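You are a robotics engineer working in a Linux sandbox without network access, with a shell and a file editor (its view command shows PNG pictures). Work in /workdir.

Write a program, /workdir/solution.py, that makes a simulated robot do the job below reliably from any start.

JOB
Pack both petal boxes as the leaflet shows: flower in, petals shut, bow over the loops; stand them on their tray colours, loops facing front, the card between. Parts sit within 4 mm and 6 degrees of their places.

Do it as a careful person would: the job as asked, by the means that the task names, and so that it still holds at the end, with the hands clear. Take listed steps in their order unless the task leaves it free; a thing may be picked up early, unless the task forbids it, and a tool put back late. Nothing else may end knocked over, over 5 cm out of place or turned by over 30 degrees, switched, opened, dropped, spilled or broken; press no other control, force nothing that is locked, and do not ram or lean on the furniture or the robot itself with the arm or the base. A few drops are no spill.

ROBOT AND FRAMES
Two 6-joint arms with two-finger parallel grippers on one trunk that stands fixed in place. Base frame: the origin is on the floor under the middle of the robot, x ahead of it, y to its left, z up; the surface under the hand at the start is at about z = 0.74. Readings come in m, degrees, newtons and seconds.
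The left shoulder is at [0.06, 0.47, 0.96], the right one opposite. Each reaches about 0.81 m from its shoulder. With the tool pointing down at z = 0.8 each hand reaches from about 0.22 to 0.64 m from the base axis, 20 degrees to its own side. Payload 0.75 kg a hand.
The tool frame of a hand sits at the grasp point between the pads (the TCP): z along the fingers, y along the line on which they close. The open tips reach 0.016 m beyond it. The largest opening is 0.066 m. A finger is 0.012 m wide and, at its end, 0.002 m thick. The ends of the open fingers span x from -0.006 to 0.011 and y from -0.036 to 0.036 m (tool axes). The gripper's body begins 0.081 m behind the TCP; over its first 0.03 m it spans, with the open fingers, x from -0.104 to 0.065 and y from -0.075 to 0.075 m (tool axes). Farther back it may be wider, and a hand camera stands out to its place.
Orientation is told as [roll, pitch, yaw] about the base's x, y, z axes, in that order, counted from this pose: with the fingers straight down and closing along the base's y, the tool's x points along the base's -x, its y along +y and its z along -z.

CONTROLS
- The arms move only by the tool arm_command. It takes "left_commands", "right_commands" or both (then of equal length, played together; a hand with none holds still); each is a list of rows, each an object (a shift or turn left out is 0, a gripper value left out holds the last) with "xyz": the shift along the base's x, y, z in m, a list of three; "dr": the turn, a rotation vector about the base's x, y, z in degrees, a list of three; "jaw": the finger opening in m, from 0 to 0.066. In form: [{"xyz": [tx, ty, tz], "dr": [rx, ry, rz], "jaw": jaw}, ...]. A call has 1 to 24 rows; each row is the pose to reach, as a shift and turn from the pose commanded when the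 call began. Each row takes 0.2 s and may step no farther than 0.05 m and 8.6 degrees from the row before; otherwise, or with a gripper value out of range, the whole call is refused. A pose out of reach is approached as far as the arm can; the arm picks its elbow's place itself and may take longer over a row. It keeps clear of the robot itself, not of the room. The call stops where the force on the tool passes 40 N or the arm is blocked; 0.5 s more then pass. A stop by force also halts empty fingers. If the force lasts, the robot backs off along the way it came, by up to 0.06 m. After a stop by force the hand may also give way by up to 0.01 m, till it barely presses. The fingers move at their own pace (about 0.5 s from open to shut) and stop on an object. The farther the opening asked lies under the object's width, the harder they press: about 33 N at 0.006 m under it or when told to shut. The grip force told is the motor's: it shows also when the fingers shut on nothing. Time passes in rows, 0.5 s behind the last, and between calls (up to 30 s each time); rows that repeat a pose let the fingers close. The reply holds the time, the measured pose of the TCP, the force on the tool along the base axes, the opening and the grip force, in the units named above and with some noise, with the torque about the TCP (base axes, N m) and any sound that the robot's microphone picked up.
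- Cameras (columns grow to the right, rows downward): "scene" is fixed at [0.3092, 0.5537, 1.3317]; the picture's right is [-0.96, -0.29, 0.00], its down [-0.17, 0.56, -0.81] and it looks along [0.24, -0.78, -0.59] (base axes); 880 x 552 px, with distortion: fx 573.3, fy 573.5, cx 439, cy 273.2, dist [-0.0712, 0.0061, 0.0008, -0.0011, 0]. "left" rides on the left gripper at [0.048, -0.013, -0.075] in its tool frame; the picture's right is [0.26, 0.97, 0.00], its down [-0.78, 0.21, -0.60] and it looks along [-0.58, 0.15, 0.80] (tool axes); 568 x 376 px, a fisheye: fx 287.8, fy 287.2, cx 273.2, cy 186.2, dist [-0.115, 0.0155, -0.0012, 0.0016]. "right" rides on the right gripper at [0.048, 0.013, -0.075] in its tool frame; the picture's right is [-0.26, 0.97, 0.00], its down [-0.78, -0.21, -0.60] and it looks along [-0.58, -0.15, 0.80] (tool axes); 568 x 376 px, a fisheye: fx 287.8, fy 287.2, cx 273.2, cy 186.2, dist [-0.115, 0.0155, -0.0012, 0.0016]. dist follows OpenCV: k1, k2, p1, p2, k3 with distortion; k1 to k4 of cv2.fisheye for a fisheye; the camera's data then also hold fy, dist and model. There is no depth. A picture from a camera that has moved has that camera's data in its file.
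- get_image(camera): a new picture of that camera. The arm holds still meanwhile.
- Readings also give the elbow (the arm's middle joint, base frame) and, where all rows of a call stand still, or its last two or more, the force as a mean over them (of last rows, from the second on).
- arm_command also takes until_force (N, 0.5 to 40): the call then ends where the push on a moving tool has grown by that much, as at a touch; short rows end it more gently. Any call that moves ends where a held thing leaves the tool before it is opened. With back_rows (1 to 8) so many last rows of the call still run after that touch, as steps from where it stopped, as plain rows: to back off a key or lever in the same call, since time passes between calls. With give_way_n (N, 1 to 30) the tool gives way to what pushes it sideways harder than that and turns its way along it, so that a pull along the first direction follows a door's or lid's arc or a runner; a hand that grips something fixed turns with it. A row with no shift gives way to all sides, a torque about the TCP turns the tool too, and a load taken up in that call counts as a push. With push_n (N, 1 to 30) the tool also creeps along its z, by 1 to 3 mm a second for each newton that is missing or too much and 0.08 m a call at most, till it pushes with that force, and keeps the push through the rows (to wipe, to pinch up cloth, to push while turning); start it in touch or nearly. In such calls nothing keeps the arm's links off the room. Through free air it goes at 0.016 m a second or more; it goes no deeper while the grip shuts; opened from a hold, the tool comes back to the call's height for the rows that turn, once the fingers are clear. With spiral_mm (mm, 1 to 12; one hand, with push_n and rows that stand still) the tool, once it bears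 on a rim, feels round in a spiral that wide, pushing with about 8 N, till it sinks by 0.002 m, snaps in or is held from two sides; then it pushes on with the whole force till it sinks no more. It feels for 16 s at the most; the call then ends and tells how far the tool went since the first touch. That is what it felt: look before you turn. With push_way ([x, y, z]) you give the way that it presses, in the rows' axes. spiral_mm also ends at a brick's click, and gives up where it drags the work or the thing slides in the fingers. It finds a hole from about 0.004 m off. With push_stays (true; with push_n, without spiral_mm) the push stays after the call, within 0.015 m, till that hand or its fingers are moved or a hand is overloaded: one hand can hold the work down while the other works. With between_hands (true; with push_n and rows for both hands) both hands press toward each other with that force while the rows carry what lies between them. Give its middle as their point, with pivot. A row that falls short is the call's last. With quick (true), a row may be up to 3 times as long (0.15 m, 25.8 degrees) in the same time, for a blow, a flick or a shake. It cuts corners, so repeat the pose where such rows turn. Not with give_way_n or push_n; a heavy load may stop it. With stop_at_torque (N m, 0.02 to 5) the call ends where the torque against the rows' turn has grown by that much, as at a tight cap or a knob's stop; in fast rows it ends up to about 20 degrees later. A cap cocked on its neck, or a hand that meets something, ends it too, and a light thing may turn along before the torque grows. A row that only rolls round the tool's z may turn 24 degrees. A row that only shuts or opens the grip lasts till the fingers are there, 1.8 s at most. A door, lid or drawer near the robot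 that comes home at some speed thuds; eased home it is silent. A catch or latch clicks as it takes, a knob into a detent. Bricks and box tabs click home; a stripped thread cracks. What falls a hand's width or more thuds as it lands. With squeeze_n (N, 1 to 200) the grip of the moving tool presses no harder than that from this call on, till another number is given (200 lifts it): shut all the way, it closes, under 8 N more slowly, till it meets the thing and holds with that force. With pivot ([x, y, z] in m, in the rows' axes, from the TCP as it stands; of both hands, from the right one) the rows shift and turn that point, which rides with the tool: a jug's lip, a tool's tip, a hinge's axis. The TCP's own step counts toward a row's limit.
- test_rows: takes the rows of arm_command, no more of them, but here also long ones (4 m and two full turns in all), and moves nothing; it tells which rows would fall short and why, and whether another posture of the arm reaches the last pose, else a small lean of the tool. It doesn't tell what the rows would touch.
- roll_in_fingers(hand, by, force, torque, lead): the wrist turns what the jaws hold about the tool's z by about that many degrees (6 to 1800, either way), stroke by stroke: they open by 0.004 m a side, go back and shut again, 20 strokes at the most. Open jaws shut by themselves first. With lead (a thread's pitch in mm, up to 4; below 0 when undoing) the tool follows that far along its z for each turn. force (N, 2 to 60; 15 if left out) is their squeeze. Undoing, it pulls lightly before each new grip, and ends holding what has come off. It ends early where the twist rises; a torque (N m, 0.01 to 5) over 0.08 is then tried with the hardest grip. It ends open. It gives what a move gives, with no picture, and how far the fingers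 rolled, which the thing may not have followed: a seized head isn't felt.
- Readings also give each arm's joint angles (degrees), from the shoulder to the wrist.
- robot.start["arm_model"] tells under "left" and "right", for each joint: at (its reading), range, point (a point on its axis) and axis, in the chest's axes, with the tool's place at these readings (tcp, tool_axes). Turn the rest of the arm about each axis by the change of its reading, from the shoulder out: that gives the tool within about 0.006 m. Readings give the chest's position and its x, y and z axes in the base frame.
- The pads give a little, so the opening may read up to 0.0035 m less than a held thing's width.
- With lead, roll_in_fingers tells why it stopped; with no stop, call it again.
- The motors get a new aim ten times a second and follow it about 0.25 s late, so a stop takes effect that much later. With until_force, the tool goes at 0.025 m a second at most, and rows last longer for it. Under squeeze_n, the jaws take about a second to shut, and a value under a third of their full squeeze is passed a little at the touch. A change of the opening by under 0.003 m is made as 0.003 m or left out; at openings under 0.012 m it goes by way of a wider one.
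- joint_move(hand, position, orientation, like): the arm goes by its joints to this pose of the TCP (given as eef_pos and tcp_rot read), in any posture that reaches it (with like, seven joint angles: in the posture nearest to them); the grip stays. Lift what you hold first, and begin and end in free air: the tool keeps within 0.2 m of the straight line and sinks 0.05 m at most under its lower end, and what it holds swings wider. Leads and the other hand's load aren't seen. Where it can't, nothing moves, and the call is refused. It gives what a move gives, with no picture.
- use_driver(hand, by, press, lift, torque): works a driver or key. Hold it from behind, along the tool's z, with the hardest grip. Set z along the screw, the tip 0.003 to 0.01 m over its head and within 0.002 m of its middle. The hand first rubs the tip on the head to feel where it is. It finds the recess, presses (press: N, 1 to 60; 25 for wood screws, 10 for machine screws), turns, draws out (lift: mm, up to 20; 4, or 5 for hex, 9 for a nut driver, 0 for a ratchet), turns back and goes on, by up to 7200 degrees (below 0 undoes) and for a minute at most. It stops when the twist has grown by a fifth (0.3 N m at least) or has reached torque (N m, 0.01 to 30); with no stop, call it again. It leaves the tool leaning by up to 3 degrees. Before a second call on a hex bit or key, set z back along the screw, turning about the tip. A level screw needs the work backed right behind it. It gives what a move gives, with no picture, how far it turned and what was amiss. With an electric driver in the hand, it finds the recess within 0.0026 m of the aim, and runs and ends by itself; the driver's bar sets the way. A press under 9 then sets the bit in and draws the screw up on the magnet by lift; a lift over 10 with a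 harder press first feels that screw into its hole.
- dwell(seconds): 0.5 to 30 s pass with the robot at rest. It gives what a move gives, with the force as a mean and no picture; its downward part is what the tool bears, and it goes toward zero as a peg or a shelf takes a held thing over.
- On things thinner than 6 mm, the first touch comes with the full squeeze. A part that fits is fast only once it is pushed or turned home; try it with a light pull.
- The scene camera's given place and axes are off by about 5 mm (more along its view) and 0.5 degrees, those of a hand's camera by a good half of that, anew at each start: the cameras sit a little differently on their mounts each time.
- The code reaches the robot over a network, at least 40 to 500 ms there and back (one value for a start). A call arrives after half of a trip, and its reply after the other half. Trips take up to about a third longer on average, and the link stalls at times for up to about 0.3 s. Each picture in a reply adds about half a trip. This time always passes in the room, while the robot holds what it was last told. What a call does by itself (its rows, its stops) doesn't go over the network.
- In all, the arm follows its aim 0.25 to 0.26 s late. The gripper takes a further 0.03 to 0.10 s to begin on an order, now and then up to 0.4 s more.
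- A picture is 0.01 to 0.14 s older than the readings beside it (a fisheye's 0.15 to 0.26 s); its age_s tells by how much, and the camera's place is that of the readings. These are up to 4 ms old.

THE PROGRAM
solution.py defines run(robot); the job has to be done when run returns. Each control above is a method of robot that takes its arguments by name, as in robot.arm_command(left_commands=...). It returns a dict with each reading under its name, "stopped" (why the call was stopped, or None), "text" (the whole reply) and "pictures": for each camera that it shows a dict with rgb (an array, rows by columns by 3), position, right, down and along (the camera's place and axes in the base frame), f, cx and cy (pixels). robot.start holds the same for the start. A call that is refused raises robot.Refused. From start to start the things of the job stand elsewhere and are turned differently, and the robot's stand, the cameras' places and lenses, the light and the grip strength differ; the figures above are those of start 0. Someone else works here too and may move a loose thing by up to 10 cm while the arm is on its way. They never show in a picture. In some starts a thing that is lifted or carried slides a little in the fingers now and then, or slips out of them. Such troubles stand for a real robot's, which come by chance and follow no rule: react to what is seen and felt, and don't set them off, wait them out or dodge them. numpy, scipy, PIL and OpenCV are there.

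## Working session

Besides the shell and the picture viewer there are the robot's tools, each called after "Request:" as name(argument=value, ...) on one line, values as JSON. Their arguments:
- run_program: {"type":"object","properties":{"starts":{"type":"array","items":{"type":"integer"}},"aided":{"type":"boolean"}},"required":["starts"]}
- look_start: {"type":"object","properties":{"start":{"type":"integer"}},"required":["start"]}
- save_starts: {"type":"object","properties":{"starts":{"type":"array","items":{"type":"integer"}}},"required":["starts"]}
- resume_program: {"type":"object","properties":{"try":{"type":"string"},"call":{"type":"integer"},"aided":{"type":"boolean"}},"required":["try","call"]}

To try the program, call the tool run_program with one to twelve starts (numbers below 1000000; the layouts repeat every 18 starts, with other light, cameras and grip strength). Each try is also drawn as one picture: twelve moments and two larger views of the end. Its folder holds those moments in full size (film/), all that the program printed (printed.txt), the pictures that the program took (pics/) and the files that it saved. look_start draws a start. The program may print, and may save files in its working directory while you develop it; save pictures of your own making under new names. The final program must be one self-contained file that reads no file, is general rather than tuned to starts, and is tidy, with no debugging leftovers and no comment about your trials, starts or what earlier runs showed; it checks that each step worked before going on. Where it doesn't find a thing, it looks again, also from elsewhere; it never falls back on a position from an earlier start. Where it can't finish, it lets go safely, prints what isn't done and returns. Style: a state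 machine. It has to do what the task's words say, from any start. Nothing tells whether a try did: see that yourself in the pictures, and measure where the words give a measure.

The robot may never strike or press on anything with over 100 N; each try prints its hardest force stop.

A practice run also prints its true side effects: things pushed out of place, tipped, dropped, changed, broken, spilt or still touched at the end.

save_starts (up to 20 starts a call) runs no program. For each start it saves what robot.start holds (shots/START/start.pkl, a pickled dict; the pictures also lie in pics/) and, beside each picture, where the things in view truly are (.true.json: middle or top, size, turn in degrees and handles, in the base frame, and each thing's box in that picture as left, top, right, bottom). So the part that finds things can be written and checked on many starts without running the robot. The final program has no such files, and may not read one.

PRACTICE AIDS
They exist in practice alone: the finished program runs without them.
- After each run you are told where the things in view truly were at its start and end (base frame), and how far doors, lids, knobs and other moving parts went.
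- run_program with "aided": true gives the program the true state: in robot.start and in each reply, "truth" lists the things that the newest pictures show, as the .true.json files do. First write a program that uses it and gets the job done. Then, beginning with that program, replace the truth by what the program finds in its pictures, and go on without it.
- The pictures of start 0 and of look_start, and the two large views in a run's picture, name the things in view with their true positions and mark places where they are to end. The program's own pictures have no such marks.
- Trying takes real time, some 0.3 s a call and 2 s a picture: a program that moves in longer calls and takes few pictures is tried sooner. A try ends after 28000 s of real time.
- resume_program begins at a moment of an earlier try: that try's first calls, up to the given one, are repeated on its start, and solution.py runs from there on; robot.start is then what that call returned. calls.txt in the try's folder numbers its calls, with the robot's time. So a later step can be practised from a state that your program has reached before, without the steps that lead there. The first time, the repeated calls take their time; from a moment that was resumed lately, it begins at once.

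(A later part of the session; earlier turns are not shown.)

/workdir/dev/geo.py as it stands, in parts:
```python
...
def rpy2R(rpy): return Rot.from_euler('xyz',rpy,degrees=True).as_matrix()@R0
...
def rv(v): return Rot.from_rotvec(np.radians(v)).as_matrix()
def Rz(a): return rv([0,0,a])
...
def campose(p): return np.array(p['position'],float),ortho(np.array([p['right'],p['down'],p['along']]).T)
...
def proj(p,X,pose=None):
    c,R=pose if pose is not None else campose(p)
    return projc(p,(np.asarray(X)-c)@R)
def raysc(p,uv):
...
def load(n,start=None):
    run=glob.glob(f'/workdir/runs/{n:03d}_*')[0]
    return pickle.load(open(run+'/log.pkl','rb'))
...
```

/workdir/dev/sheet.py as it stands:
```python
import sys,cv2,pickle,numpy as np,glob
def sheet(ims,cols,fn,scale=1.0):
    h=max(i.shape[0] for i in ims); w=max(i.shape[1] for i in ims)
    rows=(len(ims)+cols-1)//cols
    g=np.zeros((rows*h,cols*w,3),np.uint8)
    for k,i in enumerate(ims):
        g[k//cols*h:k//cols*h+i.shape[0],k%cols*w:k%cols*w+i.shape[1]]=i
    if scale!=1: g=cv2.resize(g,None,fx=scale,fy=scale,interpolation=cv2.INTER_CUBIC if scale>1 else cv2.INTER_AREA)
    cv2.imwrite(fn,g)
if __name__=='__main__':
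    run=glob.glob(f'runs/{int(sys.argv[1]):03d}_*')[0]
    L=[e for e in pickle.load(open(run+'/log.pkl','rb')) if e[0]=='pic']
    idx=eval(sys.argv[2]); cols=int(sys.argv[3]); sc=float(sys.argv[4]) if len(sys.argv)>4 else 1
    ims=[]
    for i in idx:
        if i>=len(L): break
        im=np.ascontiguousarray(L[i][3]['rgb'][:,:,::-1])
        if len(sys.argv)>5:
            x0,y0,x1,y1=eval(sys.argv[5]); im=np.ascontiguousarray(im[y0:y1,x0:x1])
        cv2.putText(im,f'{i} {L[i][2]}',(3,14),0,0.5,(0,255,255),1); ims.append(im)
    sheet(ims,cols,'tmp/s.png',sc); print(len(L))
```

View /workdir/start0/pics/000_scene.png

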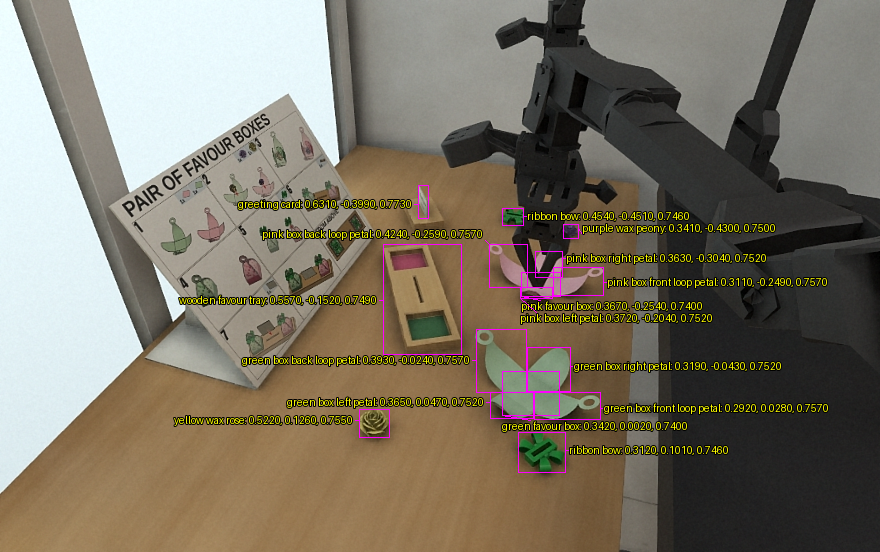

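```bash
cd /workdir; python3 dev/sheet.py 10 "[0,1,2,3,4,5]" 3 1; cat shots/0/pics/*scene*.true.json | python3 -c "
import json,sys
d=json.load(sys.stdin)
for t in (d if isinstance(d,list) else d.get('things',d)): print(t)
"
```

```text
11
{'name': 'wooden favour tray', 'centre': [0.557, -0.152, 0.749], 'size': [0.265, 0.082, 0.018], 'yaw': -61.0, 'tilt': 0, 'foot_top_z': [0.74, 0.758], 'box': [383, 244, 461, 354]}
{'name': 'green favour box', 'centre': [0.342, 0.002, 0.74], 'size': [0.056, 0.056, 0.001], 'yaw': -27.0, 'tilt': 0, 'foot_top_z': [0.74, 0.741], 'box': [502, 371, 559, 415]}
{'name': 'yellow wax rose', 'centre': [0.522, 0.126, 0.755], 'size': [0.038, 0.037, 0.03], 'yaw': 118.0, 'tilt': 0, 'foot_top_z': [0.74, 0.77], 'box': [359, 409, 389, 437]}
{'name': 'ribbon bow', 'centre': [0.312, 0.101, 0.746], 'size': [0.055, 0.042, 0.013], 'yaw': 142.0, 'tilt': 0, 'foot_top_z': [0.74, 0.753], 'box': [518, 432, 565, 472]}
{'name': 'pink favour box', 'centre': [0.367, -0.254, 0.74], 'size': [0.056, 0.056, 0.001], 'yaw': -5.0, 'tilt': 0, 'foot_top_z': [0.74, 0.741], 'box': [521, 272, 560, 296]}
{'name': 'purple wax peony', 'centre': [0.341, -0.43, 0.75], 'size': [0.038, 0.037, 0.02], 'yaw': 173.0, 'tilt': 0, 'foot_top_z': [0.74, 0.76], 'box': [563, 224, 578, 238]}
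{'name': 'ribbon bow', 'centre': [0.454, -0.451, 0.746], 'size': [0.055, 0.042, 0.013], 'yaw': 91.0, 'tilt': 0, 'foot_top_z': [0.74, 0.753], 'box': [502, 208, 523, 225]}
{'name': 'greeting card', 'centre': [0.631, -0.399, 0.773], 'size': [0.07, 0.001, 0.05], 'yaw': -58.0, 'tilt': 0, 'foot_top_z': [0.748, 0.798], 'box': [418, 185, 428, 218]}
{'name': 'green box left petal', 'centre': [0.365, 0.047, 0.752], 'handles': [[0.374, 0.063, 0.764]], 'moves': 'turns', 'axis': [-0.89, 0.46, 0.0], 'pivot': [0.355, 0.027, 0.741], 'now': 72.0, 'shut_open': [0.0, 70.0], 'box': [490, 392, 533, 418]}
{'name': 'green box front loop petal', 'centre': [0.292, 0.028, 0.757], 'handles': [[0.281, 0.033, 0.763]], 'moves': 'turns', 'axis': [-0.46, -0.89, 0.0], 'pivot': [0.317, 0.015, 0.741], 'now': 72.0, 'shut_open': [0.0, 70.0], 'box': [534, 392, 600, 419]}
{'name': 'green box back loop petal', 'centre': [0.393, -0.024, 0.757], 'handles': [[0.404, -0.03, 0.763]], 'moves': 'turns', 'axis': [0.46, 0.89, 0.0], 'pivot': [0.367, -0.011, 0.741], 'now': 72.0, 'shut_open': [0.0, 70.0], 'box': [476, 329, 526, 392]}
{'name': 'green box right petal', 'centre': [0.319, -0.043, 0.752], 'handles': [[0.311, -0.059, 0.764]], 'moves': 'turns', 'axis': [0.89, -0.46, 0.0], 'pivot': [0.33, -0.023, 0.741], 'now': 72.0, 'shut_open': [0.0, 70.0], 'box': [527, 347, 570, 391]}
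{'name': 'pink box right petal', 'centre': [0.363, -0.304, 0.752], 'handles': [[0.361, -0.322, 0.764]], 'moves': 'turns', 'axis': [1.0, -0.09, 0.0], 'pivot': [0.365, -0.282, 0.741], 'now': 72.0, 'shut_open': [0.0, 70.0], 'box': [535, 251, 562, 277]}
{'name': 'pink box back loop petal', 'centre': [0.424, -0.259, 0.757], 'handles': [[0.436, -0.26, 0.763]], 'moves': 'turns', 'axis': [0.09, 1.0, 0.0], 'pivot': [0.395, -0.257, 0.741], 'now': 72.0, 'shut_open': [0.0, 70.0], 'box': [489, 244, 527, 287]}
{'name': 'pink box front loop petal', 'centre': [0.311, -0.249, 0.757], 'handles': [[0.299, -0.248, 0.763]], 'moves': 'turns', 'axis': [-0.09, -1.0, 0.0], 'pivot': [0.339, -0.251, 0.741], 'now': 72.0, 'shut_open': [0.0, 70.0], 'box': [553, 267, 603, 295]}
{'name': 'pink box left petal', 'centre': [0.372, -0.204, 0.752], 'handles': [[0.373, -0.186, 0.764]], 'moves': 'turns', 'axis': [-1.0, 0.09, 0.0], 'pivot': [0.37, -0.226, 0.741], 'now': 72.0, 'shut_open': [0.0, 70.0], 'box': [520, 287, 552, 298]}
```

View /workdir/tmp/s.png

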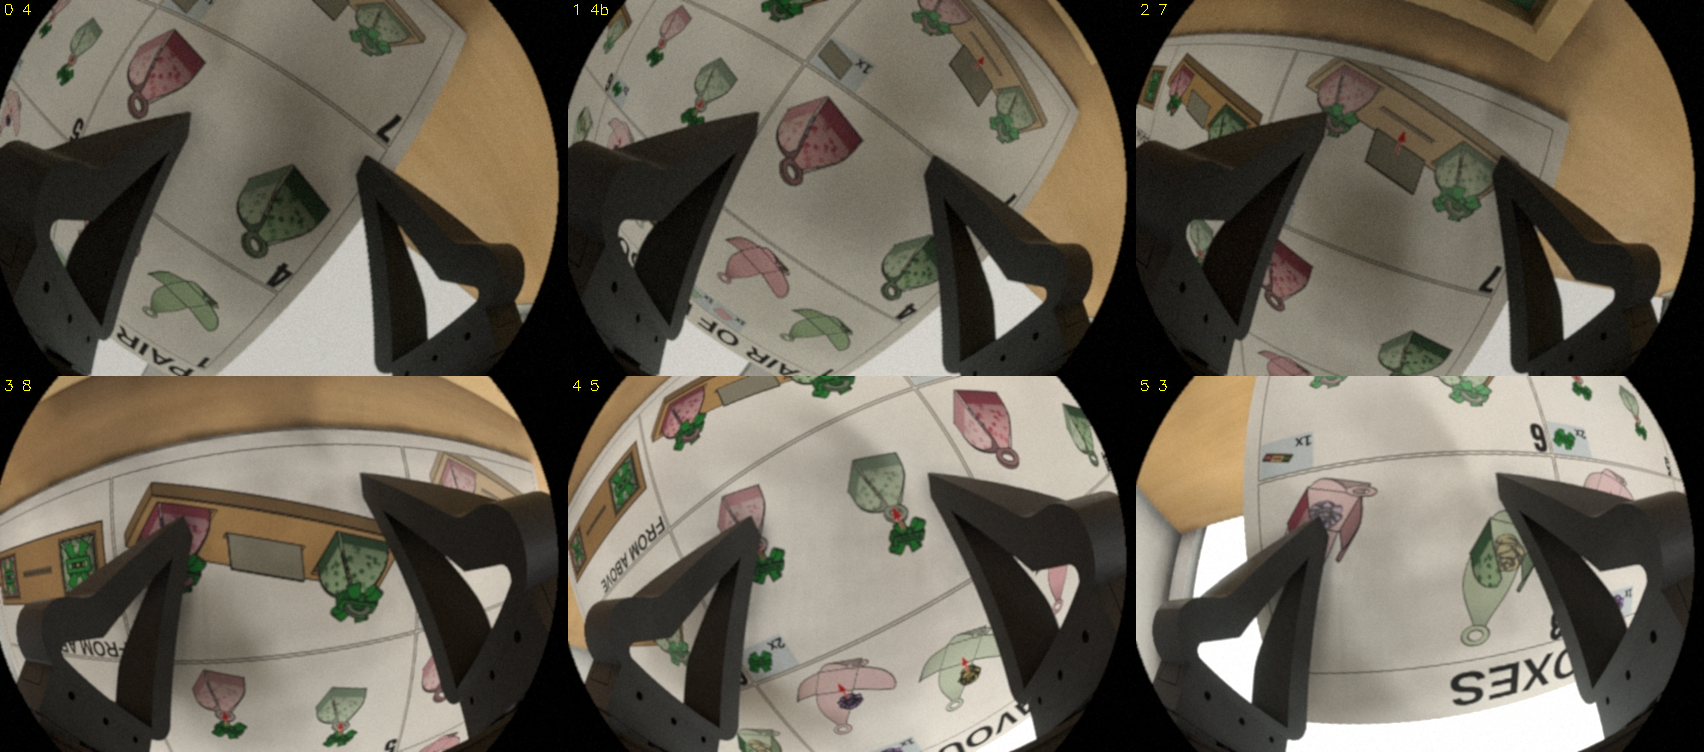

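```bash
cd /workdir; cat > dev/kin.py <<'EOF'
import numpy as np, pickle
from geo import *
SIDE={'left':-1,'right':1}
def Ry(a): return rv([0,a,0])
def ik(h,p,R):
    s=SIDE[h]; W=np.asarray(p)-0.2*R[:,2]-np.array([0.06,-0.47*s,0.96])
    a=np.degrees(np.arctan2(W[1],W[0])); r=np.hypot(W[0],W[1]); d=np.hypot(r,W[2]); l1,l2=0.3059,0.3
    if d>=l1+l2: return None
    e=np.degrees(np.arccos((d*d-l1*l1-l2*l2)/(2*l1*l2)))
    u=np.degrees(np.arctan2(r,W[2]))-np.degrees(np.arccos((d*d+l1*l1-l2*l2)/(2*l1*d)))
    q2=u-11.31; q4=e+11.31
    M=(Rz(a)@Ry(q2+q4)).T@R
    q5=np.degrees(np.arctan2(M[1,2],M[0,2])); q6=np.degrees(np.arccos(np.clip(M[2,2],-1,1))); q7=np.degrees(np.arctan2(M[2,1],-M[2,0]))
    return np.array([s*a,q2,q4,s*q5,q6,s*q7])
def fk(h,q):
    s=SIDE[h]; A=Rz(s*q[0]); W=np.array([0.06,-0.47*s,0.96])+A@(Ry(q[1]+11.31)@[0,0,0.3059]+Ry(q[1]+q[2])@[0,0,0.3])
    R=A@Ry(q[1]+q[2])@Rz(s*q[3])@Ry(q[4])@Rz(s*q[5]); return W+0.2*R[:,2],R
def loadrun(name): return pickle.load(open(f'/workdir/runs/{name}/log.pkl','rb'))
EOF
cat > tmp/a1.py <<'EOF'
import sys; sys.path.insert(0,'dev')
from kin import *
np.set_printoptions(precision=2,suppress=True,linewidth=200)
L=loadrun('014_start0'); M=[e for e in L if e[0]=='move']
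prev=None
for k,e in enumerate(M[:24]):
    h='left'; r=e[1]; qc=ik(h,*e[2][h]); qm=ik(h,np.array(r[h+'_eef_pos']),rpy2R(r[h+'_tcp_rot'])); qj=np.delete(r[h+'_joint angles'],2)
    print(k%4,'q',qj,'dcmd',(qc-prev[0]) if prev and k%4 else '','err',qm-qc,'dp',(np.array(r[h+'_eef_pos'])-e[2][h][0])*1000)
    prev=(qc,qm)
print(M[0][1])
EOF
python3 tmp/a1.py
```

```text
0 q [ 54.6  28.8  85.4   1.8  64.6 -47.4] dcmd  err [-0.04  0.33  0.73 -0.09  0.4   0.34] dp [-2.95  5.21 -6.4 ]
1 q [ 54.6  28.8  85.2   0.2  64.4 -47.6] dcmd [ 0.01 -0.33 -0.24 -1.82  0.61  0.43] err [-0.08  0.66  0.9   0.19 -0.33 -0.26] dp [-2.73  3.98 -9.94]
2 q [ 54.7  28.8  85.7  -0.4  64.2 -47.3] dcmd [ 0.18 -1.13  1.59 -0.39 -0.98  0.14] err [-0.15  1.79 -0.2   0.02  0.35 -0.16] dp [ -0.62   2.88 -13.98]
3 q [ 55.4  28.5  85.9  -1.6  64.  -47.1] dcmd [ 0.57 -0.35 -0.13 -1.38  0.16  0.25] err [-0.11  1.86  0.12  0.16  0.09 -0.17] dp [ -1.74   3.21 -16.1 ]
0 q [64.8 34.8 66.5  1.  84.3 28. ] dcmd  err [-0.06  0.3   0.97 -0.04 -0.42 -0.46] dp [-0.69  3.06 -7.41]
1 q [62.4 32.3 74.2  4.2 81.3 26.3] dcmd [-2.6  -4.    8.18  3.49 -3.05 -2.32] err [ 0.18  1.79  0.43 -0.3  -0.23  0.23] dp [ -1.82   2.45 -16.97]
2 q [62.2 32.3 73.6  4.4 81.3 25.4] dcmd [-0.17  1.17 -1.14 -0.1   0.21 -1.06] err [ 0.09  0.57  1.05 -0.01 -0.49  0.34] dp [-2.44  3.12 -9.8 ]
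3 q [62.2 32.3 73.6  4.4 81.3 25.4] dcmd [ 0.2  -0.11  0.41  0.09 -0.33  0.17] err [-0.11  0.7   0.58 -0.09 -0.13  0.17] dp [-0.29  3.23 -8.62]
0 q [ 37.4  26.  100.3  30.9  51.4 -99. ] dcmd  err [ 0.02  1.74  0.14  0.06  0.22 -0.22] dp [ -4.2    2.51 -14.28]
1 q [ 38.3  23.2 104.3  28.6  48.1 -96.1] dcmd [ 1.06 -2.86  4.32 -2.27 -3.54  2.82] err [-0.11  1.81 -0.21 -0.08  0.53 -0.18] dp [ -2.68   2.63 -12.97]
2 q [ 38.9  23.2 104.   28.4  48.2 -95.7] dcmd [ 0.59  0.77 -1.39 -0.21  0.79  0.3 ] err [-0.16  0.97  0.89  0.01 -0.2  -0.16] dp [ -4.18   5.28 -11.67]
3 q [ 39.   23.1 103.9  28.4  48.9 -96.1] dcmd [ 0.11 -0.14  0.25  0.11  0.48 -0.55] err [-0.14  1.13  0.58 -0.18 -0.01  0.12] dp [ -3.46   4.78 -11.59]
0 q [  45.6   23.   105.7   21.6   32.8 -113.4] dcmd  err [-0.05  1.4   0.09  0.43  0.15 -0.24] dp [ -2.86   2.23 -12.05]
1 q [  45.    21.5  107.3   27.6   31.4 -119. ] dcmd [-0.75 -1.94  1.75  6.81 -1.7  -6.  ] err [ 0.05  1.8  -0.15 -0.43  0.51  0.03] dp [ -3.22   2.54 -14.92]
2 q [  45.7   20.5  108.9   26.8   30.2 -117.5] dcmd [ 0.91 -0.83  1.32 -1.64 -0.74  2.42] err [-0.21  1.62  0.14  0.35  0.07 -0.75] dp [ -1.79   3.37 -13.94]
3 q [  45.    20.4  108.9   28.6   30.5 -119.6] dcmd [-0.98  0.5  -0.41  2.38  0.66 -2.54] err [ 0.1   1.05  0.69 -0.04 -0.38 -0.44] dp [ -3.85   3.52 -12.1 ]
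0 q [ 55.3  37.1  65.7  -4.9  80.9 -75.6] dcmd  err [-0.13  0.45  0.81  0.41 -0.27 -0.08] dp [-2.1   2.54 -8.14]
1 q [ 56.   37.3  65.6  -7.   80.9 -73.4] dcmd [ 0.7  -0.    0.61 -1.96 -0.7   2.39] err [-0.13  0.65  0.19  0.28  0.41 -0.26] dp [-1.51  2.67 -6.74]
2 q [ 55.7  40.8  60.8  -5.9  83.  -74.9] dcmd [-0.7   3.93 -5.71  1.3   3.02 -2.06] err [ 0.22  0.26  1.01  0.02 -0.47  0.23] dp [-3.43  1.4  -7.41]
3 q [ 55.6  40.9  62.2  -5.9  82.3 -74.9] dcmd [ 0.22 -1.04  2.04  0.01 -1.22  0.58] err [-0.09  1.3   0.49  0.06 -0.07 -0.29] dp [ -1.58   3.33 -14.14]
0 q [63.2 42.2 58.9  0.2 88.3 20.9] dcmd  err [-0.13  0.51  0.64 -0.2  -0.08 -0.08] dp [ 0.25  3.67 -7.53]
1 q [63.2 44.7 54.2  0.2 91.3 18.9] dcmd [-0.26  2.72 -5.23 -0.25  3.43 -2.32] err [ 0.15  0.22  1.26  0.   -0.49  0.15] dp [-2.99  2.82 -8.11]
2 q [63.  45.5 52.9  0.3 91.5 19.5] dcmd [-0.33  0.62 -0.8   0.18 -0.56  0.87] err [ 0.31  0.46  0.63 -0.08  0.33 -0.08] dp [-4.25  2.68 -6.91]
3 q [62.8 45.5 54.3  0.4 90.2 19.6] dcmd [ 0.18 -0.25  1.18  0.37 -0.74  0.02] err [-0.03  0.66  0.98 -0.33 -0.43  0.03] dp [ -0.33   3.8  -10.72]
{'stopped': None, 'text': 'time_s: 5.9\nleft_eef_pos: [0.3305, 0.0792, 0.8721]\nleft_tcp_rot: [-0.1, -2.1, -101.3]\nleft_wrist_force: [-4.3, 5.3, 2.0]\nleft_moment: [0.17, 0.06, -0.02]\nleft_gripper_width: 0.0659\nleft_finger_force: 0.2\nleft_joint angles: [54.6, 28.8, 0.0, 85.4, 1.8, 64.6, -47.4]\nleft_elbow: [0.1741, 0.3101, 1.1938]\nright_eef_pos: [0.3003, -0.2505, 0.9929]\nright_tcp_rot: [-0.3, 1.3, 29.6]\nright_wrist_force: [5.1, 5.0, 0.9]\nright_moment: [-0.06, 0.17, 0.01]\nright_gripper_width: 0.0659\nright_finger_force: 0.0\nright_joint angles: [42.5, -4.0, 0.0, 107.7, 0.0, 77.6, 12.8]\nright_elbow: [0.0882, -0.444, 1.2631]\nchest position: [-0.0, 0.0001, 0.96]\nchest axes: [[1.0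, 0.0, 0.0], [0.0, 1.0, 0.0], [0.0, 0.0, 1.0]]', 'time_s': 5.9, 'left_eef_pos': [0.3305, 0.0792, 0.8721], 'left_tcp_rot': [-0.1, -2.1, -101.3], 'left_wrist_force': [-4.3, 5.3, 2.0], 'left_moment': [0.17, 0.06, -0.02], 'left_gripper_width': 0.0659, 'left_finger_force': 0.2, 'left_joint angles': [54.6, 28.8, 0.0, 85.4, 1.8, 64.6, -47.4], 'left_elbow': [0.1741, 0.3101, 1.1938], 'right_eef_pos': [0.3003, -0.2505, 0.9929], 'right_tcp_rot': [-0.3, 1.3, 29.6], 'right_wrist_force': [5.1, 5.0, 0.9], 'right_moment': [-0.06, 0.17, 0.01], 'right_gripper_width': 0.0659, 'right_finger_force': 0.0, 'right_joint angles': [42.5, -4.0, 0.0, 107.7, 0.0, 77.6, 12.8], 'right_elbow': [0.0882, -0.444, 1.2631], 'chest position': [-0.0, 0.0001, 0.96], 'chest axes': [[1.0, 0.0, 0.0], [0.0, 1.0, 0.0], [0.0, 0.0, 1.0]], 'truth': [{'name': 'wooden favour tray', 'centre': [0.557, -0.152, 0.749], 'size': [0.265, 0.082, 0.018], 'yaw': -61.0, 'tilt': 0, 'foot_top_z': [0.74, 0.758]}, {'name': 'green favour box', 'centre': [0.342, 0.002, 0.74], 'size': [0.056, 0.056, 0.001], 'yaw': -27.0, 'tilt': 0, 'foot_top_z': [0.74, 0.741]}, {'name': 'yellow wax rose', 'centre': [0.522, 0.126, 0.755], 'size': [0.038, 0.037, 0.03], 'yaw': 118.0, 'tilt': 0, 'foot_top_z': [0.74, 0.77]}, {'name': 'ribbon bow', 'centre': [0.312, 0.101, 0.746], 'size': [0.055, 0.042, 0.013], 'yaw': 142.0, 'tilt': 0, 'foot_top_z': [0.74, 0.753]}, {'name': 'pink favour box', 'centre': [0.367, -0.254, 0.74], 'size': [0.056, 0.056, 0.001], 'yaw': -5.0, 'tilt': 0, 'foot_top_z': [0.74, 0.741]}, {'name': 'purple wax peony', 'centre': [0.341, -0.43, 0.75], 'size': [0.038, 0.037, 0.02], 'yaw': 173.0, 'tilt': 0, 'foot_top_z': [0.74, 0.76]}, {'name': 'ribbon bow', 'centre': [0.454, -0.451, 0.746], 'size': [0.055, 0.042, 0.013], 'yaw': 91.0, 'tilt': 0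, 'foot_top_z': [0.74, 0.753]}, {'name': 'greeting card', 'centre': [0.631, -0.399, 0.773], 'size': [0.07, 0.001, 0.05], 'yaw': -58.0, 'tilt': 0, 'foot_top_z': [0.748, 0.798]}, {'name': 'green box left petal', 'centre': [0.365, 0.047, 0.752], 'handles': [[0.374, 0.063, 0.764]], 'moves': 'turns', 'axis': [-0.89, 0.46, 0.0], 'pivot': [0.355, 0.027, 0.741], 'now': 72.0, 'shut_open': [0.0, 70.0]}, {'name': 'green box front loop petal', 'centre': [0.292, 0.028, 0.757], 'handles': [[0.281, 0.033, 0.763]], 'moves': 'turns', 'axis': [-0.46, -0.89, 0.0], 'pivot': [0.317, 0.015, 0.741], 'now': 72.0, 'shut_open': [0.0, 70.0]}, {'name': 'green box back loop petal', 'centre': [0.393, -0.024, 0.757], 'handles': [[0.404, -0.03, 0.763]], 'moves': 'turns', 'axis': [0.46, 0.89, 0.0], 'pivot': [0.367, -0.011, 0.741], 'now': 72.0, 'shut_open': [0.0, 70.0]}, {'name': 'green box right petal', 'centre': [0.319, -0.043, 0.752], 'handles': [[0.311, -0.059, 0.764]], 'moves': 'turns', 'axis': [0.89, -0.46, 0.0], 'pivot': [0.33, -0.023, 0.741], 'now': 72.0, 'shut_open': [0.0, 70.0]}, {'name': 'pink box front loop petal', 'centre': [0.311, -0.249, 0.757], 'handles': [[0.299, -0.248, 0.763]], 'moves': 'turns', 'axis': [-0.09, -1.0, 0.0], 'pivot': [0.339, -0.251, 0.741], 'now': 72.0, 'shut_open': [0.0, 70.0]}, {'name': 'pink box right petal', 'centre': [0.363, -0.304, 0.752], 'handles': [[0.361, -0.322, 0.764]], 'moves': 'turns', 'axis': [1.0, -0.09, 0.0], 'pivot': [0.365, -0.282, 0.741], 'now': 72.0, 'shut_open': [0.0, 70.0]}, {'name': 'pink box left petal', 'centre': [0.372, -0.204, 0.752], 'handles': [[0.373, -0.186, 0.764]], 'moves': 'turns', 'axis': [-1.0, 0.09, 0.0], 'pivot': [0.37, -0.226, 0.741], 'now': 72.0, 'shut_open': [0.0, 70.0]}, {'name': 'pink box back loop petal', 'centre': [0.424, -0.259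, 0.757], 'handles': [[0.436, -0.26, 0.763]], 'moves': 'turns', 'axis': [0.09, 1.0, 0.0], 'pivot': [0.395, -0.257, 0.741], 'now': 72.0, 'shut_open': [0.0, 70.0]}]}
```

```bash
cd /workdir; cat > tmp/a2.py <<'EOF'
import sys; sys.path.insert(0,'dev')
from kin import *
np.set_printoptions(precision=3,suppress=True,linewidth=200)
def grav(h,q,com=(0.0,0.0,0.09)):
    s=SIDE[h]; A=Rz(s*q[0]); B=A@Ry(q[1]+q[2]); C=B@Rz(s*q[3]); D=C@Ry(q[4]); R=D@Rz(s*q[5])
    up=A@Ry(q[1]+11.31)[:,2]; fo=B[:,2]
    t=lambda ax,v: ax@np.cross(v,[0,0,-1])
    ax=[s*A[:,2],A[:,1],A[:,1],s*B[:,2],C[:,1],s*R[:,2]]
    F=[[],[t(ax[1],up),t(ax[1],fo),t(ax[1],R[:,2])],[t(ax[2],fo),t(ax[2],R[:,2])],[t(ax[3],R[:,2]),t(ax[3],R[:,0])],[t(ax[4],R[:,2]),t(ax[4],R[:,0])],[t(ax[5],R[:,0])]]
    return F
D={}
for run in ('014_start0','014_start5','014_start7'):
    L=loadrun(run); M=[e for e in L if e[0]=='move']
    for h,ms in (('left',M[:56]),('right',M[56:])):
        rows=[]; prev=None
        for k,e in enumerate(ms):
            r=e[1]; qc=ik(h,*e[2][h]); qm=ik(h,np.array(r[h+'_eef_pos']),rpy2R(r[h+'_tcp_rot']))
            if prev and k%4: rows.append((qc,qm,prev[0],prev[1],k%4,grav(h,qm)))
            prev=(qc,qm)
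        D[run,h]=rows
for j in range(6):
    print('joint',j)
    for key,rows in D.items():
        X=[];y=[]
        for qc,qm,pc,pm,k,F in rows:
            dm=qm[j]-pm[j]
            if abs(dm)>(0.3 if j<3 else 0.5): X.append([1,np.sign(dm)]+F[j]); y.append(qm[j]-qc[j])
        X=np.array(X);y=np.array(y); c=np.linalg.lstsq(X,y,rcond=None)[0]
        print('  ',key,len(y),c,'rms %.3f'%np.std(y-X@c))
pickle.dump(D,open('tmp/D.pkl','wb'))
EOF
python3 tmp/a2.py
```

```text
joint 0Traceback (most recent call last):
  File "/workdir/tmp/a2.py", line 27, in <module>
    if abs(dm)>(0.3 if j<3 else 0.5): X.append([1,np.sign(dm)]+F[j]); y.append(qm[j]-qc[j])
                                                                                     ~~^^^
TypeError: 'NoneType' object is not subscriptable
```

```bash
cd /workdir; sed -i 's/if prev and k%4: rows/if prev and k%4 and qc is not None and prev[0] is not None: rows/' tmp/a2.py; python3 tmp/a2.py
```

```text
joint 0
   ('014_start0', 'left') 23 [ 0.013 -0.127] rms 0.083
   ('014_start0', 'right') 31 [ 0.012 -0.266] rms 0.187
   ('014_start5', 'left') 21 [-0.03  -0.129] rms 0.094
   ('014_start5', 'right') 26 [ 0.022 -0.17 ] rms 0.095
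   ('014_start7', 'left') 23 [ 0.035 -0.162] rms 0.108
   ('014_start7', 'right') 26 [-0.002 -0.101] rms 0.104
joint 1
   ('014_start0', 'left') 14 [-2.444 -0.806  4.021  0.76   2.284] rms 0.204
   ('014_start0', 'right') 24 [-0.461 -0.518  1.59   0.903  0.789] rms 0.150
   ('014_start5', 'left') 18 [ 2.007 -0.71   0.239 -1.24  -0.896] rms 0.092
   ('014_start5', 'right') 20 [-0.445 -0.638  0.571  1.389 -0.098] rms 0.122
   ('014_start7', 'left') 21 [ 0.359 -0.693  0.759  0.198 -0.051] rms 0.072
   ('014_start7', 'right') 28 [ 0.837 -0.695 -0.4    0.023 -1.097] rms 0.148
joint 2
   ('014_start0', 'left') 27 [ 5.957 -0.353 -6.124 -2.616] rms 0.524
   ('014_start0', 'right') 24 [-0.084 -0.465  0.533  0.576] rms 0.137
   ('014_start5', 'left') 27 [-1.216 -0.357  1.827  0.553] rms 0.160
   ('014_start5', 'right') 26 [-0.504 -0.549  1.05  -0.092] rms 0.174
   ('014_start7', 'left') 25 [ 0.336 -0.502  0.047 -0.008] rms 0.164
   ('014_start7', 'right') 30 [-0.137 -0.502  0.764  0.083] rms 0.191
joint 3
   ('014_start0', 'left') 22 [ 0.02  -0.249  0.527 -0.055] rms 0.193
   ('014_start0', 'right') 25 [-0.068 -0.091  0.832  0.046] rms 0.282
   ('014_start5', 'left') 23 [ 0.092 -0.205  0.978 -0.079] rms 0.163
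   ('014_start5', 'right') 24 [-0.029 -0.098  0.508 -0.134] rms 0.189
   ('014_start7', 'left') 20 [-0.023 -0.244  0.709 -0.031] rms 0.148
   ('014_start7', 'right') 21 [-0.061 -0.146  0.447  0.029] rms 0.137
joint 4
   ('014_start0', 'left') 20 [ 0.252 -0.165 -1.047  0.569] rms 0.402
   ('014_start0', 'right') 27 [ 0.005 -0.249 -0.142 -0.051] rms 0.233
   ('014_start5', 'left') 19 [-0.007 -0.154  0.234 -0.045] rms 0.181
   ('014_start5', 'right') 24 [-0.087 -0.292  0.83  -0.088] rms 0.209
   ('014_start7', 'left') 19 [-0.064 -0.222  0.293 -0.12 ] rms 0.164
   ('014_start7', 'right') 28 [-0.09  -0.189  0.214 -0.01 ] rms 0.188
joint 5
   ('014_start0', 'left') 27 [-0.011 -0.214 -0.483] rms 0.233
   ('014_start0', 'right') 34 [ 0.081 -0.217 -0.153] rms 0.409
   ('014_start5', 'left') 26 [-0.025 -0.194 -0.076] rms 0.212
   ('014_start5', 'right') 32 [ 0.048 -0.206  0.097] rms 0.277
   ('014_start7', 'left') 27 [ 0.056 -0.219 -0.246] rms 0.251
   ('014_start7', 'right') 24 [-0.011 -0.119  0.026] rms 0.257
```

```bash
cd /workdir; cat > tmp/plot.py <<'EOF'
import numpy as np, cv2
COL=[(255,0,0),(0,160,0),(0,0,255),(200,0,200),(0,160,200),(100,100,0),(0,0,0),(128,128,128)]
def plot(series,xl,yl,title='',W=400,H=300,lines=False):
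    im=np.full((H,W,3),255,np.uint8)
    f=lambda x,y:(int((x-xl[0])/(xl[1]-xl[0])*W),int(H-(y-yl[0])/(yl[1]-yl[0])*H))
    cv2.line(im,f(xl[0],0),f(xl[1],0),(200,200,200),1); cv2.line(im,f(0,yl[0]),f(0,yl[1]),(200,200,200),1)
    for k,(x,y) in enumerate(series):
        P=[f(a,b) for a,b in zip(x,y)]
        for p in P: cv2.circle(im,p,2,COL[k%8],-1)
        if lines:
            for a,b in zip(P,P[1:]): cv2.line(im,a,b,COL[k%8],1)
    cv2.putText(im,f'{title} x{xl} y{yl}',(3,14),0,0.42,(0,0,0),1); cv2.rectangle(im,(0,0),(W-1,H-1),(0,0,0),1)
    return im
EOF
cat > tmp/a3.py <<'EOF'
import sys; sys.path[:0]=['dev','tmp']
from kin import *; from plot import *; from sheet import sheet
D=pickle.load(open('tmp/D.pkl','rb')); ims=[]
for j in range(6):
    S=[]
    for k in (1,2,3):
        rows=[r for key in D for r in D[key] if r[4]==k]
        S.append(([r[0][j]-r[3][j] for r in rows],[r[1][j]-r[0][j] for r in rows]))
    ims.append(plot(S,(-4,4),(-2,2),f'j{j}',450,360))
sheet(ims,3,'tmp/s.png')
EOF
python3 tmp/a3.py
```

```text
(no output)
```

View /workdir/tmp/s.png

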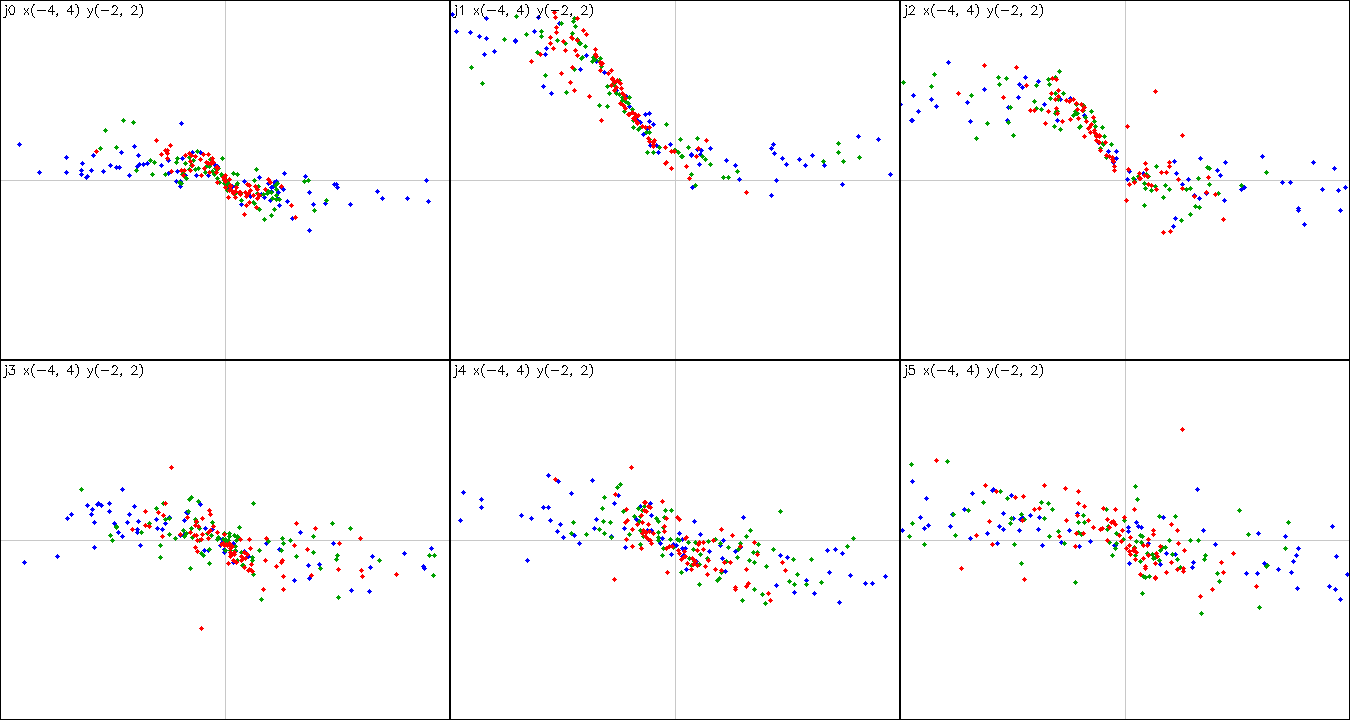

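```bash
cd /workdir; cat > dev/sheet.py <<'EOF'
import sys,cv2,pickle,numpy as np,glob
def sheet(ims,cols,fn='/workdir/tmp/s.png',scale=1.0):
    h=max(i.shape[0] for i in ims); w=max(i.shape[1] for i in ims)
    rows=(len(ims)+cols-1)//cols
    g=np.zeros((rows*h,cols*w,3),np.uint8)
    for k,i in enumerate(ims):
        g[k//cols*h:k//cols*h+i.shape[0],k%cols*w:k%cols*w+i.shape[1]]=i
    if scale!=1: g=cv2.resize(g,None,fx=scale,fy=scale,interpolation=cv2.INTER_CUBIC if scale>1 else cv2.INTER_AREA)
    cv2.imwrite(fn,g)
def rundir(a):
    n,_,s=a.partition(':')
    return sorted(glob.glob(f'/workdir/runs/{int(n):03d}_start{s or "*"}'))[0]
if __name__=='__main__':
    L=[e for e in pickle.load(open(rundir(sys.argv[1])+'/log.pkl','rb')) if e[0]=='pic']
    idx=eval(sys.argv[2]); cols=int(sys.argv[3]); sc=float(sys.argv[4]) if len(sys.argv)>4 else 1
    ims=[]
    for i in idx:
        if i>=len(L): break
        im=np.ascontiguousarray(L[i][3]['rgb'][:,:,::-1])
        if im.shape[1]>600 and len(sys.argv)<=5: im=cv2.resize(im,(568,356),interpolation=cv2.INTER_AREA)
        if len(sys.argv)>5:
            x0,y0,x1,y1=eval(sys.argv[5]); im=np.ascontiguousarray(im[y0:y1,x0:x1])
        cv2.putText(im,f'{i} {L[i][2]}',(3,14),0,0.5,(0,255,255),1); ims.append(im)
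    sheet(ims,cols,scale=sc); print(len(L))
EOF
python3 dev/sheet.py 14:5 "[0,2,3,5,9,13,16,19,23]" 3 0.9
```

```text
30
```

View /workdir/tmp/s.png

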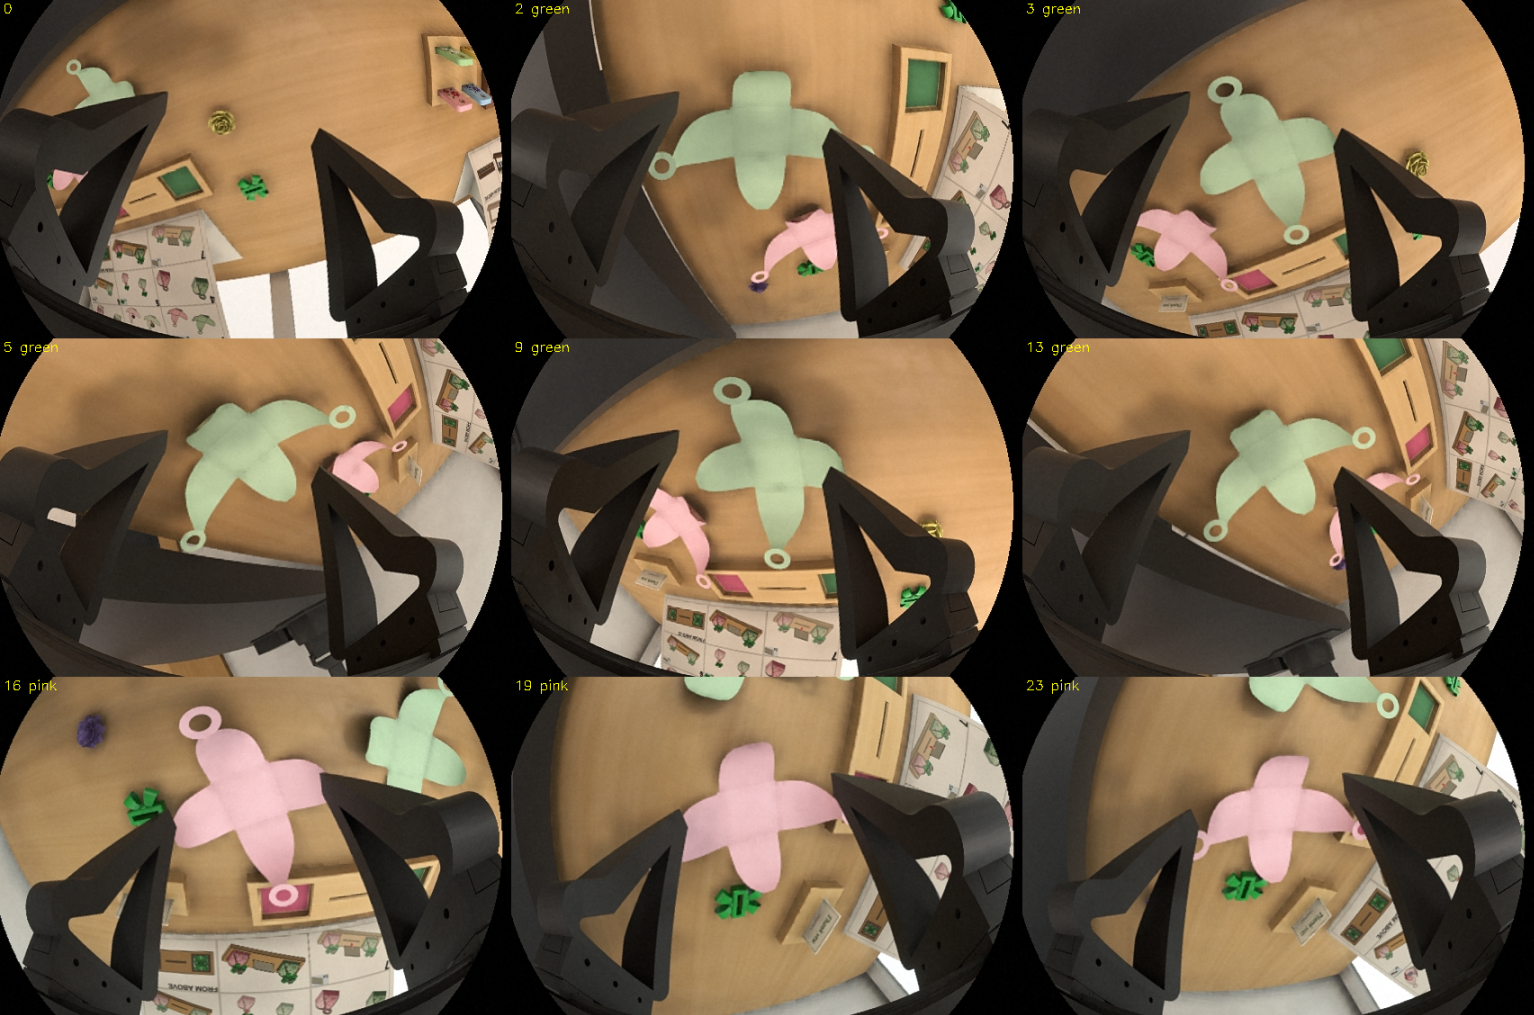

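```bash
cd /workdir; cat > tmp/z.py <<'EOF'
import sys; sys.path[:0]=['dev']
from kin import *; from sheet import sheet
# for each kind, the closest views
import glob
best={}
for run in sorted(glob.glob('runs/*')):
    try: L=pickle.load(open(run+'/log.pkl','rb'))
    except Exception: continue
    for k,e in enumerate([e for e in L if e[0]=='pic']):
        p=e[3]; T=e[5]
        for n,t in T.items():
            if n in('wooden favour tray','greeting card','bow0','bow1'):
                cs=[np.array(t['centre'])]
                if 'tray' in n: cs=[cs[0]+Rz(t['yaw'])@[s*0.09,0,0] for s in(-1,1)]
                for c in cs:
                    uv=proj(p,c); d=np.linalg.norm(c-p['position'])*(1 if p['model']=='fisheye' else .5)
                    if 60<uv[1]<330 and 110<uv[0]<460:
                        x,y=uv.astype(int); w=int(0.05*290/d)
                        crop=p['rgb'][max(0,y-w):y+w,max(0,x-w):x+w]
                        if (crop.max(2)<50).mean()<0.1: best.setdefault(n[:3],[]).append((d,run,k,x,y,w,crop))
ims=[]
for n,v in best.items():
    v.sort(key=lambda a:a[0])
    for d,run,k,x,y,w,crop in v[:4]:
        print(n,round(d,3),run,k); ims.append(cv2.resize(crop[:,:,::-1],(360,360),interpolation=cv2.INTER_CUBIC))
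sheet(ims,4)
EOF
python3 tmp/z.py
```

```text
woo 0.254 runs/003_start0 24
woo 0.27 runs/003_start0 22
woo 0.275 runs/014_start5 12
woo 0.294 runs/006_start0 0
bow 0.133 runs/003_start0 15
bow 0.134 runs/003_start0 14
bow 0.135 runs/003_start0 13
bow 0.17 runs/003_start0 17
gre 0.207 runs/003_start0 21
gre 0.212 runs/003_start0 22
gre 0.227 runs/003_start0 23
gre 0.305 runs/014_start5 29
```

View /workdir/tmp/s.png

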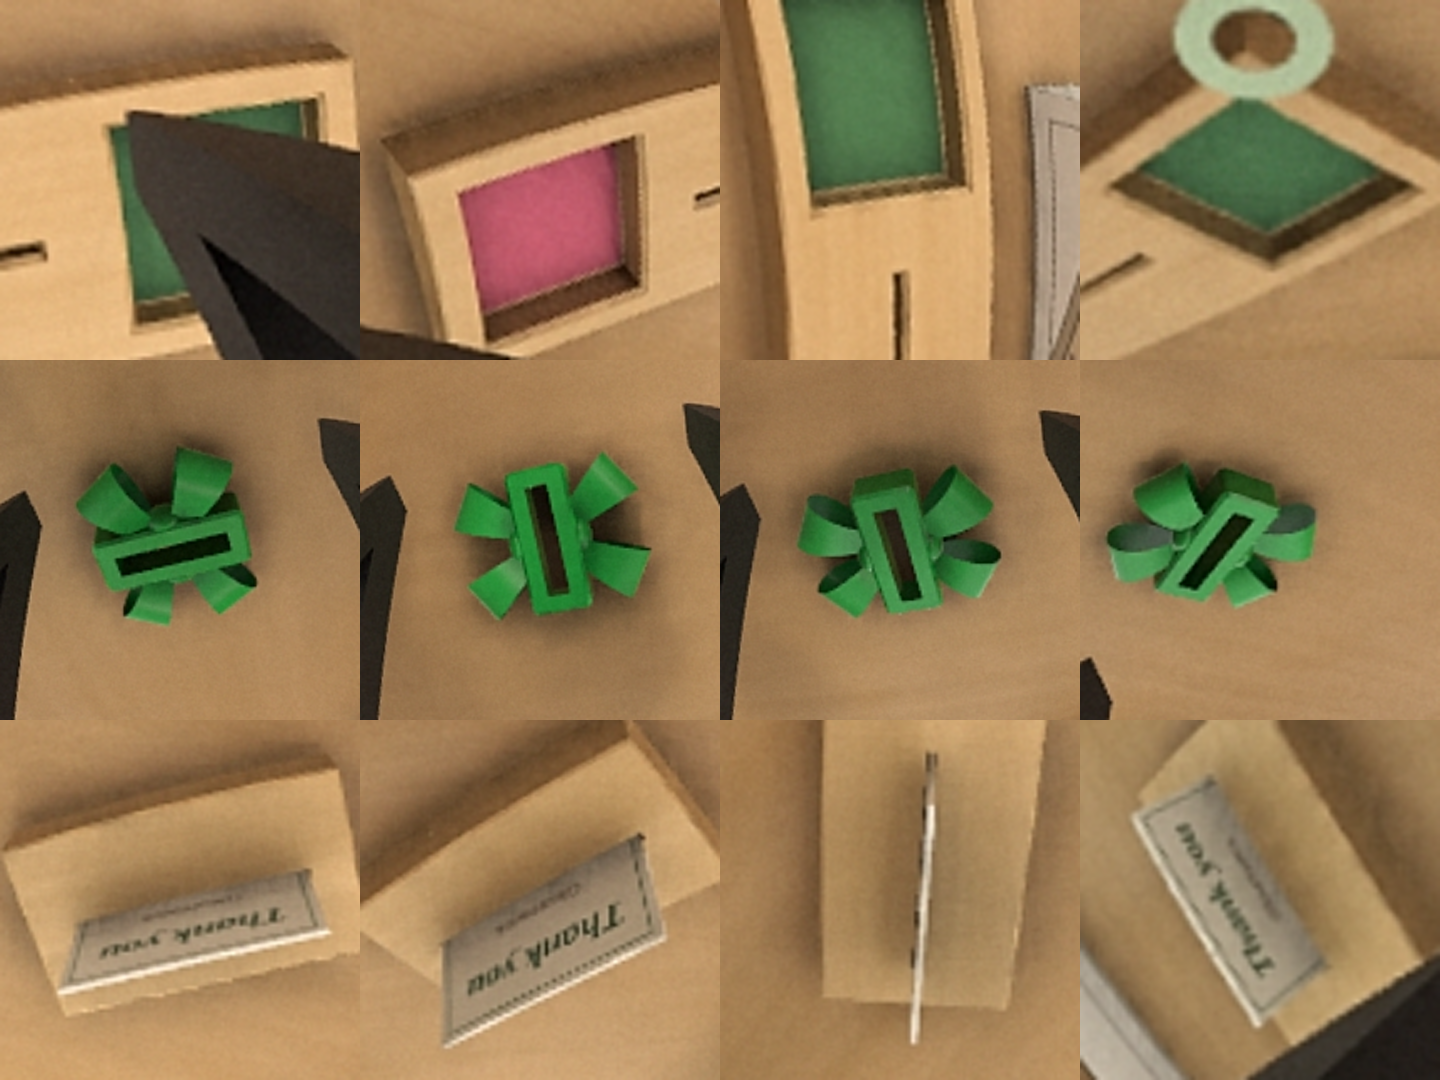

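```bash
cd /workdir; cat > tmp/c1.py <<'EOF'
import sys,json,glob; sys.path[:0]=['dev','tmp']
from kin import *; from sheet import sheet
np.set_printoptions(precision=2,suppress=True,linewidth=200)
ims=[]
for s in range(18):
    S=pickle.load(open(f'shots/{s}/start.pkl','rb'))
    for cam in ('scene','left','right'):
        p=S['pictures'][cam]; im=cv2.GaussianBlur(p['rgb'].astype(np.float32),(0,0),0.8)
        H,W=im.shape[:2]; uv=np.stack(np.meshgrid(np.arange(W),np.arange(H)),-1); c,R=campose(p); d=raysc(p,uv)@R.T
        X=c+d*((0.74-c[2])/np.minimum(d[...,2],-1e-3))[...,None]
        tab=(X[...,0]>0.24)&(X[...,0]<0.62)&(abs(X[...,1])<0.5)&(im.max(2)>70)
        lg=np.log(im+4); a=lg[...,0]-lg[...,1]; b=lg[...,2]-lg[...,1]
        wood=tab&(a>0.05)&(b<-0.15)
        m=np.median(lg[wood],0); a=a-(m[0]-m[1]); b=b-(m[2]-m[1])
        if s%3==0: print(s,cam,np.exp(m)-4,m[0]-m[1],m[2]-m[1])
        ok=tab|((X[...,0]>0.18)&(X[...,0]<0.62)&(abs(X[...,1])<0.45)&(lg.max(2)>m.max()-1.2))
        h,_,_=np.histogram2d(b[ok],a[ok],bins=160,range=[[-0.8,1.6],[-1.6,0.8]])
        ims.append(h)
out=[]
for k in (0,1,2):
    h=np.log1p(sum(ims[k::3])); im=cv2.applyColorMap(np.clip(h*28,0,255).astype(np.uint8),cv2.COLORMAP_TURBO); im=cv2.resize(im,None,fx=3,fy=3,interpolation=0)
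    for t in np.arange(-1.6,1.7,0.4):
        x=int((t+1.6)/2.4*480); y=int((t+0.8)/2.4*480); cv2.line(im,(x,0),(x,479),(90,90,90),1); cv2.line(im,(0,y),(479,y),(90,90,90),1)
        cv2.putText(im,'%.1f'%t,(x,12),0,0.4,(255,255,255),1); cv2.putText(im,'%.1f'%t,(0,y),0,0.4,(255,255,255),1)
    out.append(im)
sheet(out,3)
EOF
python3 tmp/c1.py
```

```text
0 scene [137.94 108.47  73.2 ] 0.23273706 -0.37627792
0 left [162.92 125.4   83.1 ] 0.2545991 -0.39586544
0 right [147.32 111.26  73.14] 0.2722392 -0.4015069
3 scene [134.9  112.36  80.36] 0.17704582 -0.32158947
3 left [181.23 152.   108.43] 0.1717329 -0.32752943
3 right [161.06 136.52  96.73] 0.16096926 -0.33291674
6 scene [151.12 112.4   76.82] 0.2871461 -0.3648262
6 left [159.75 126.78  86.32] 0.22480583 -0.3702116
6 right [164.69 126.82  84.11] 0.25418186 -0.3952508
9 scene [125.43 103.69  71.97] 0.18391085 -0.3489294
9 left [157.6  130.06  92.26] 0.18684626 -0.33130264
9 right [134.83 118.69  88.47] 0.123579025 -0.28279495
12 scene [114.33  91.88  63.12] 0.21035767 -0.35666943
12 left [171.34 145.24 105.41] 0.1611824 -0.3104267
12 right [163.96 133.29  92.22] 0.20166636 -0.35549164
15 scene [124.19 100.94  68.65] 0.20012665 -0.3677044
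15 left [163.5  137.99  95.38] 0.16523552 -0.35676575
15 right [156.3  128.59  87.09] 0.189744 -0.3754611
```

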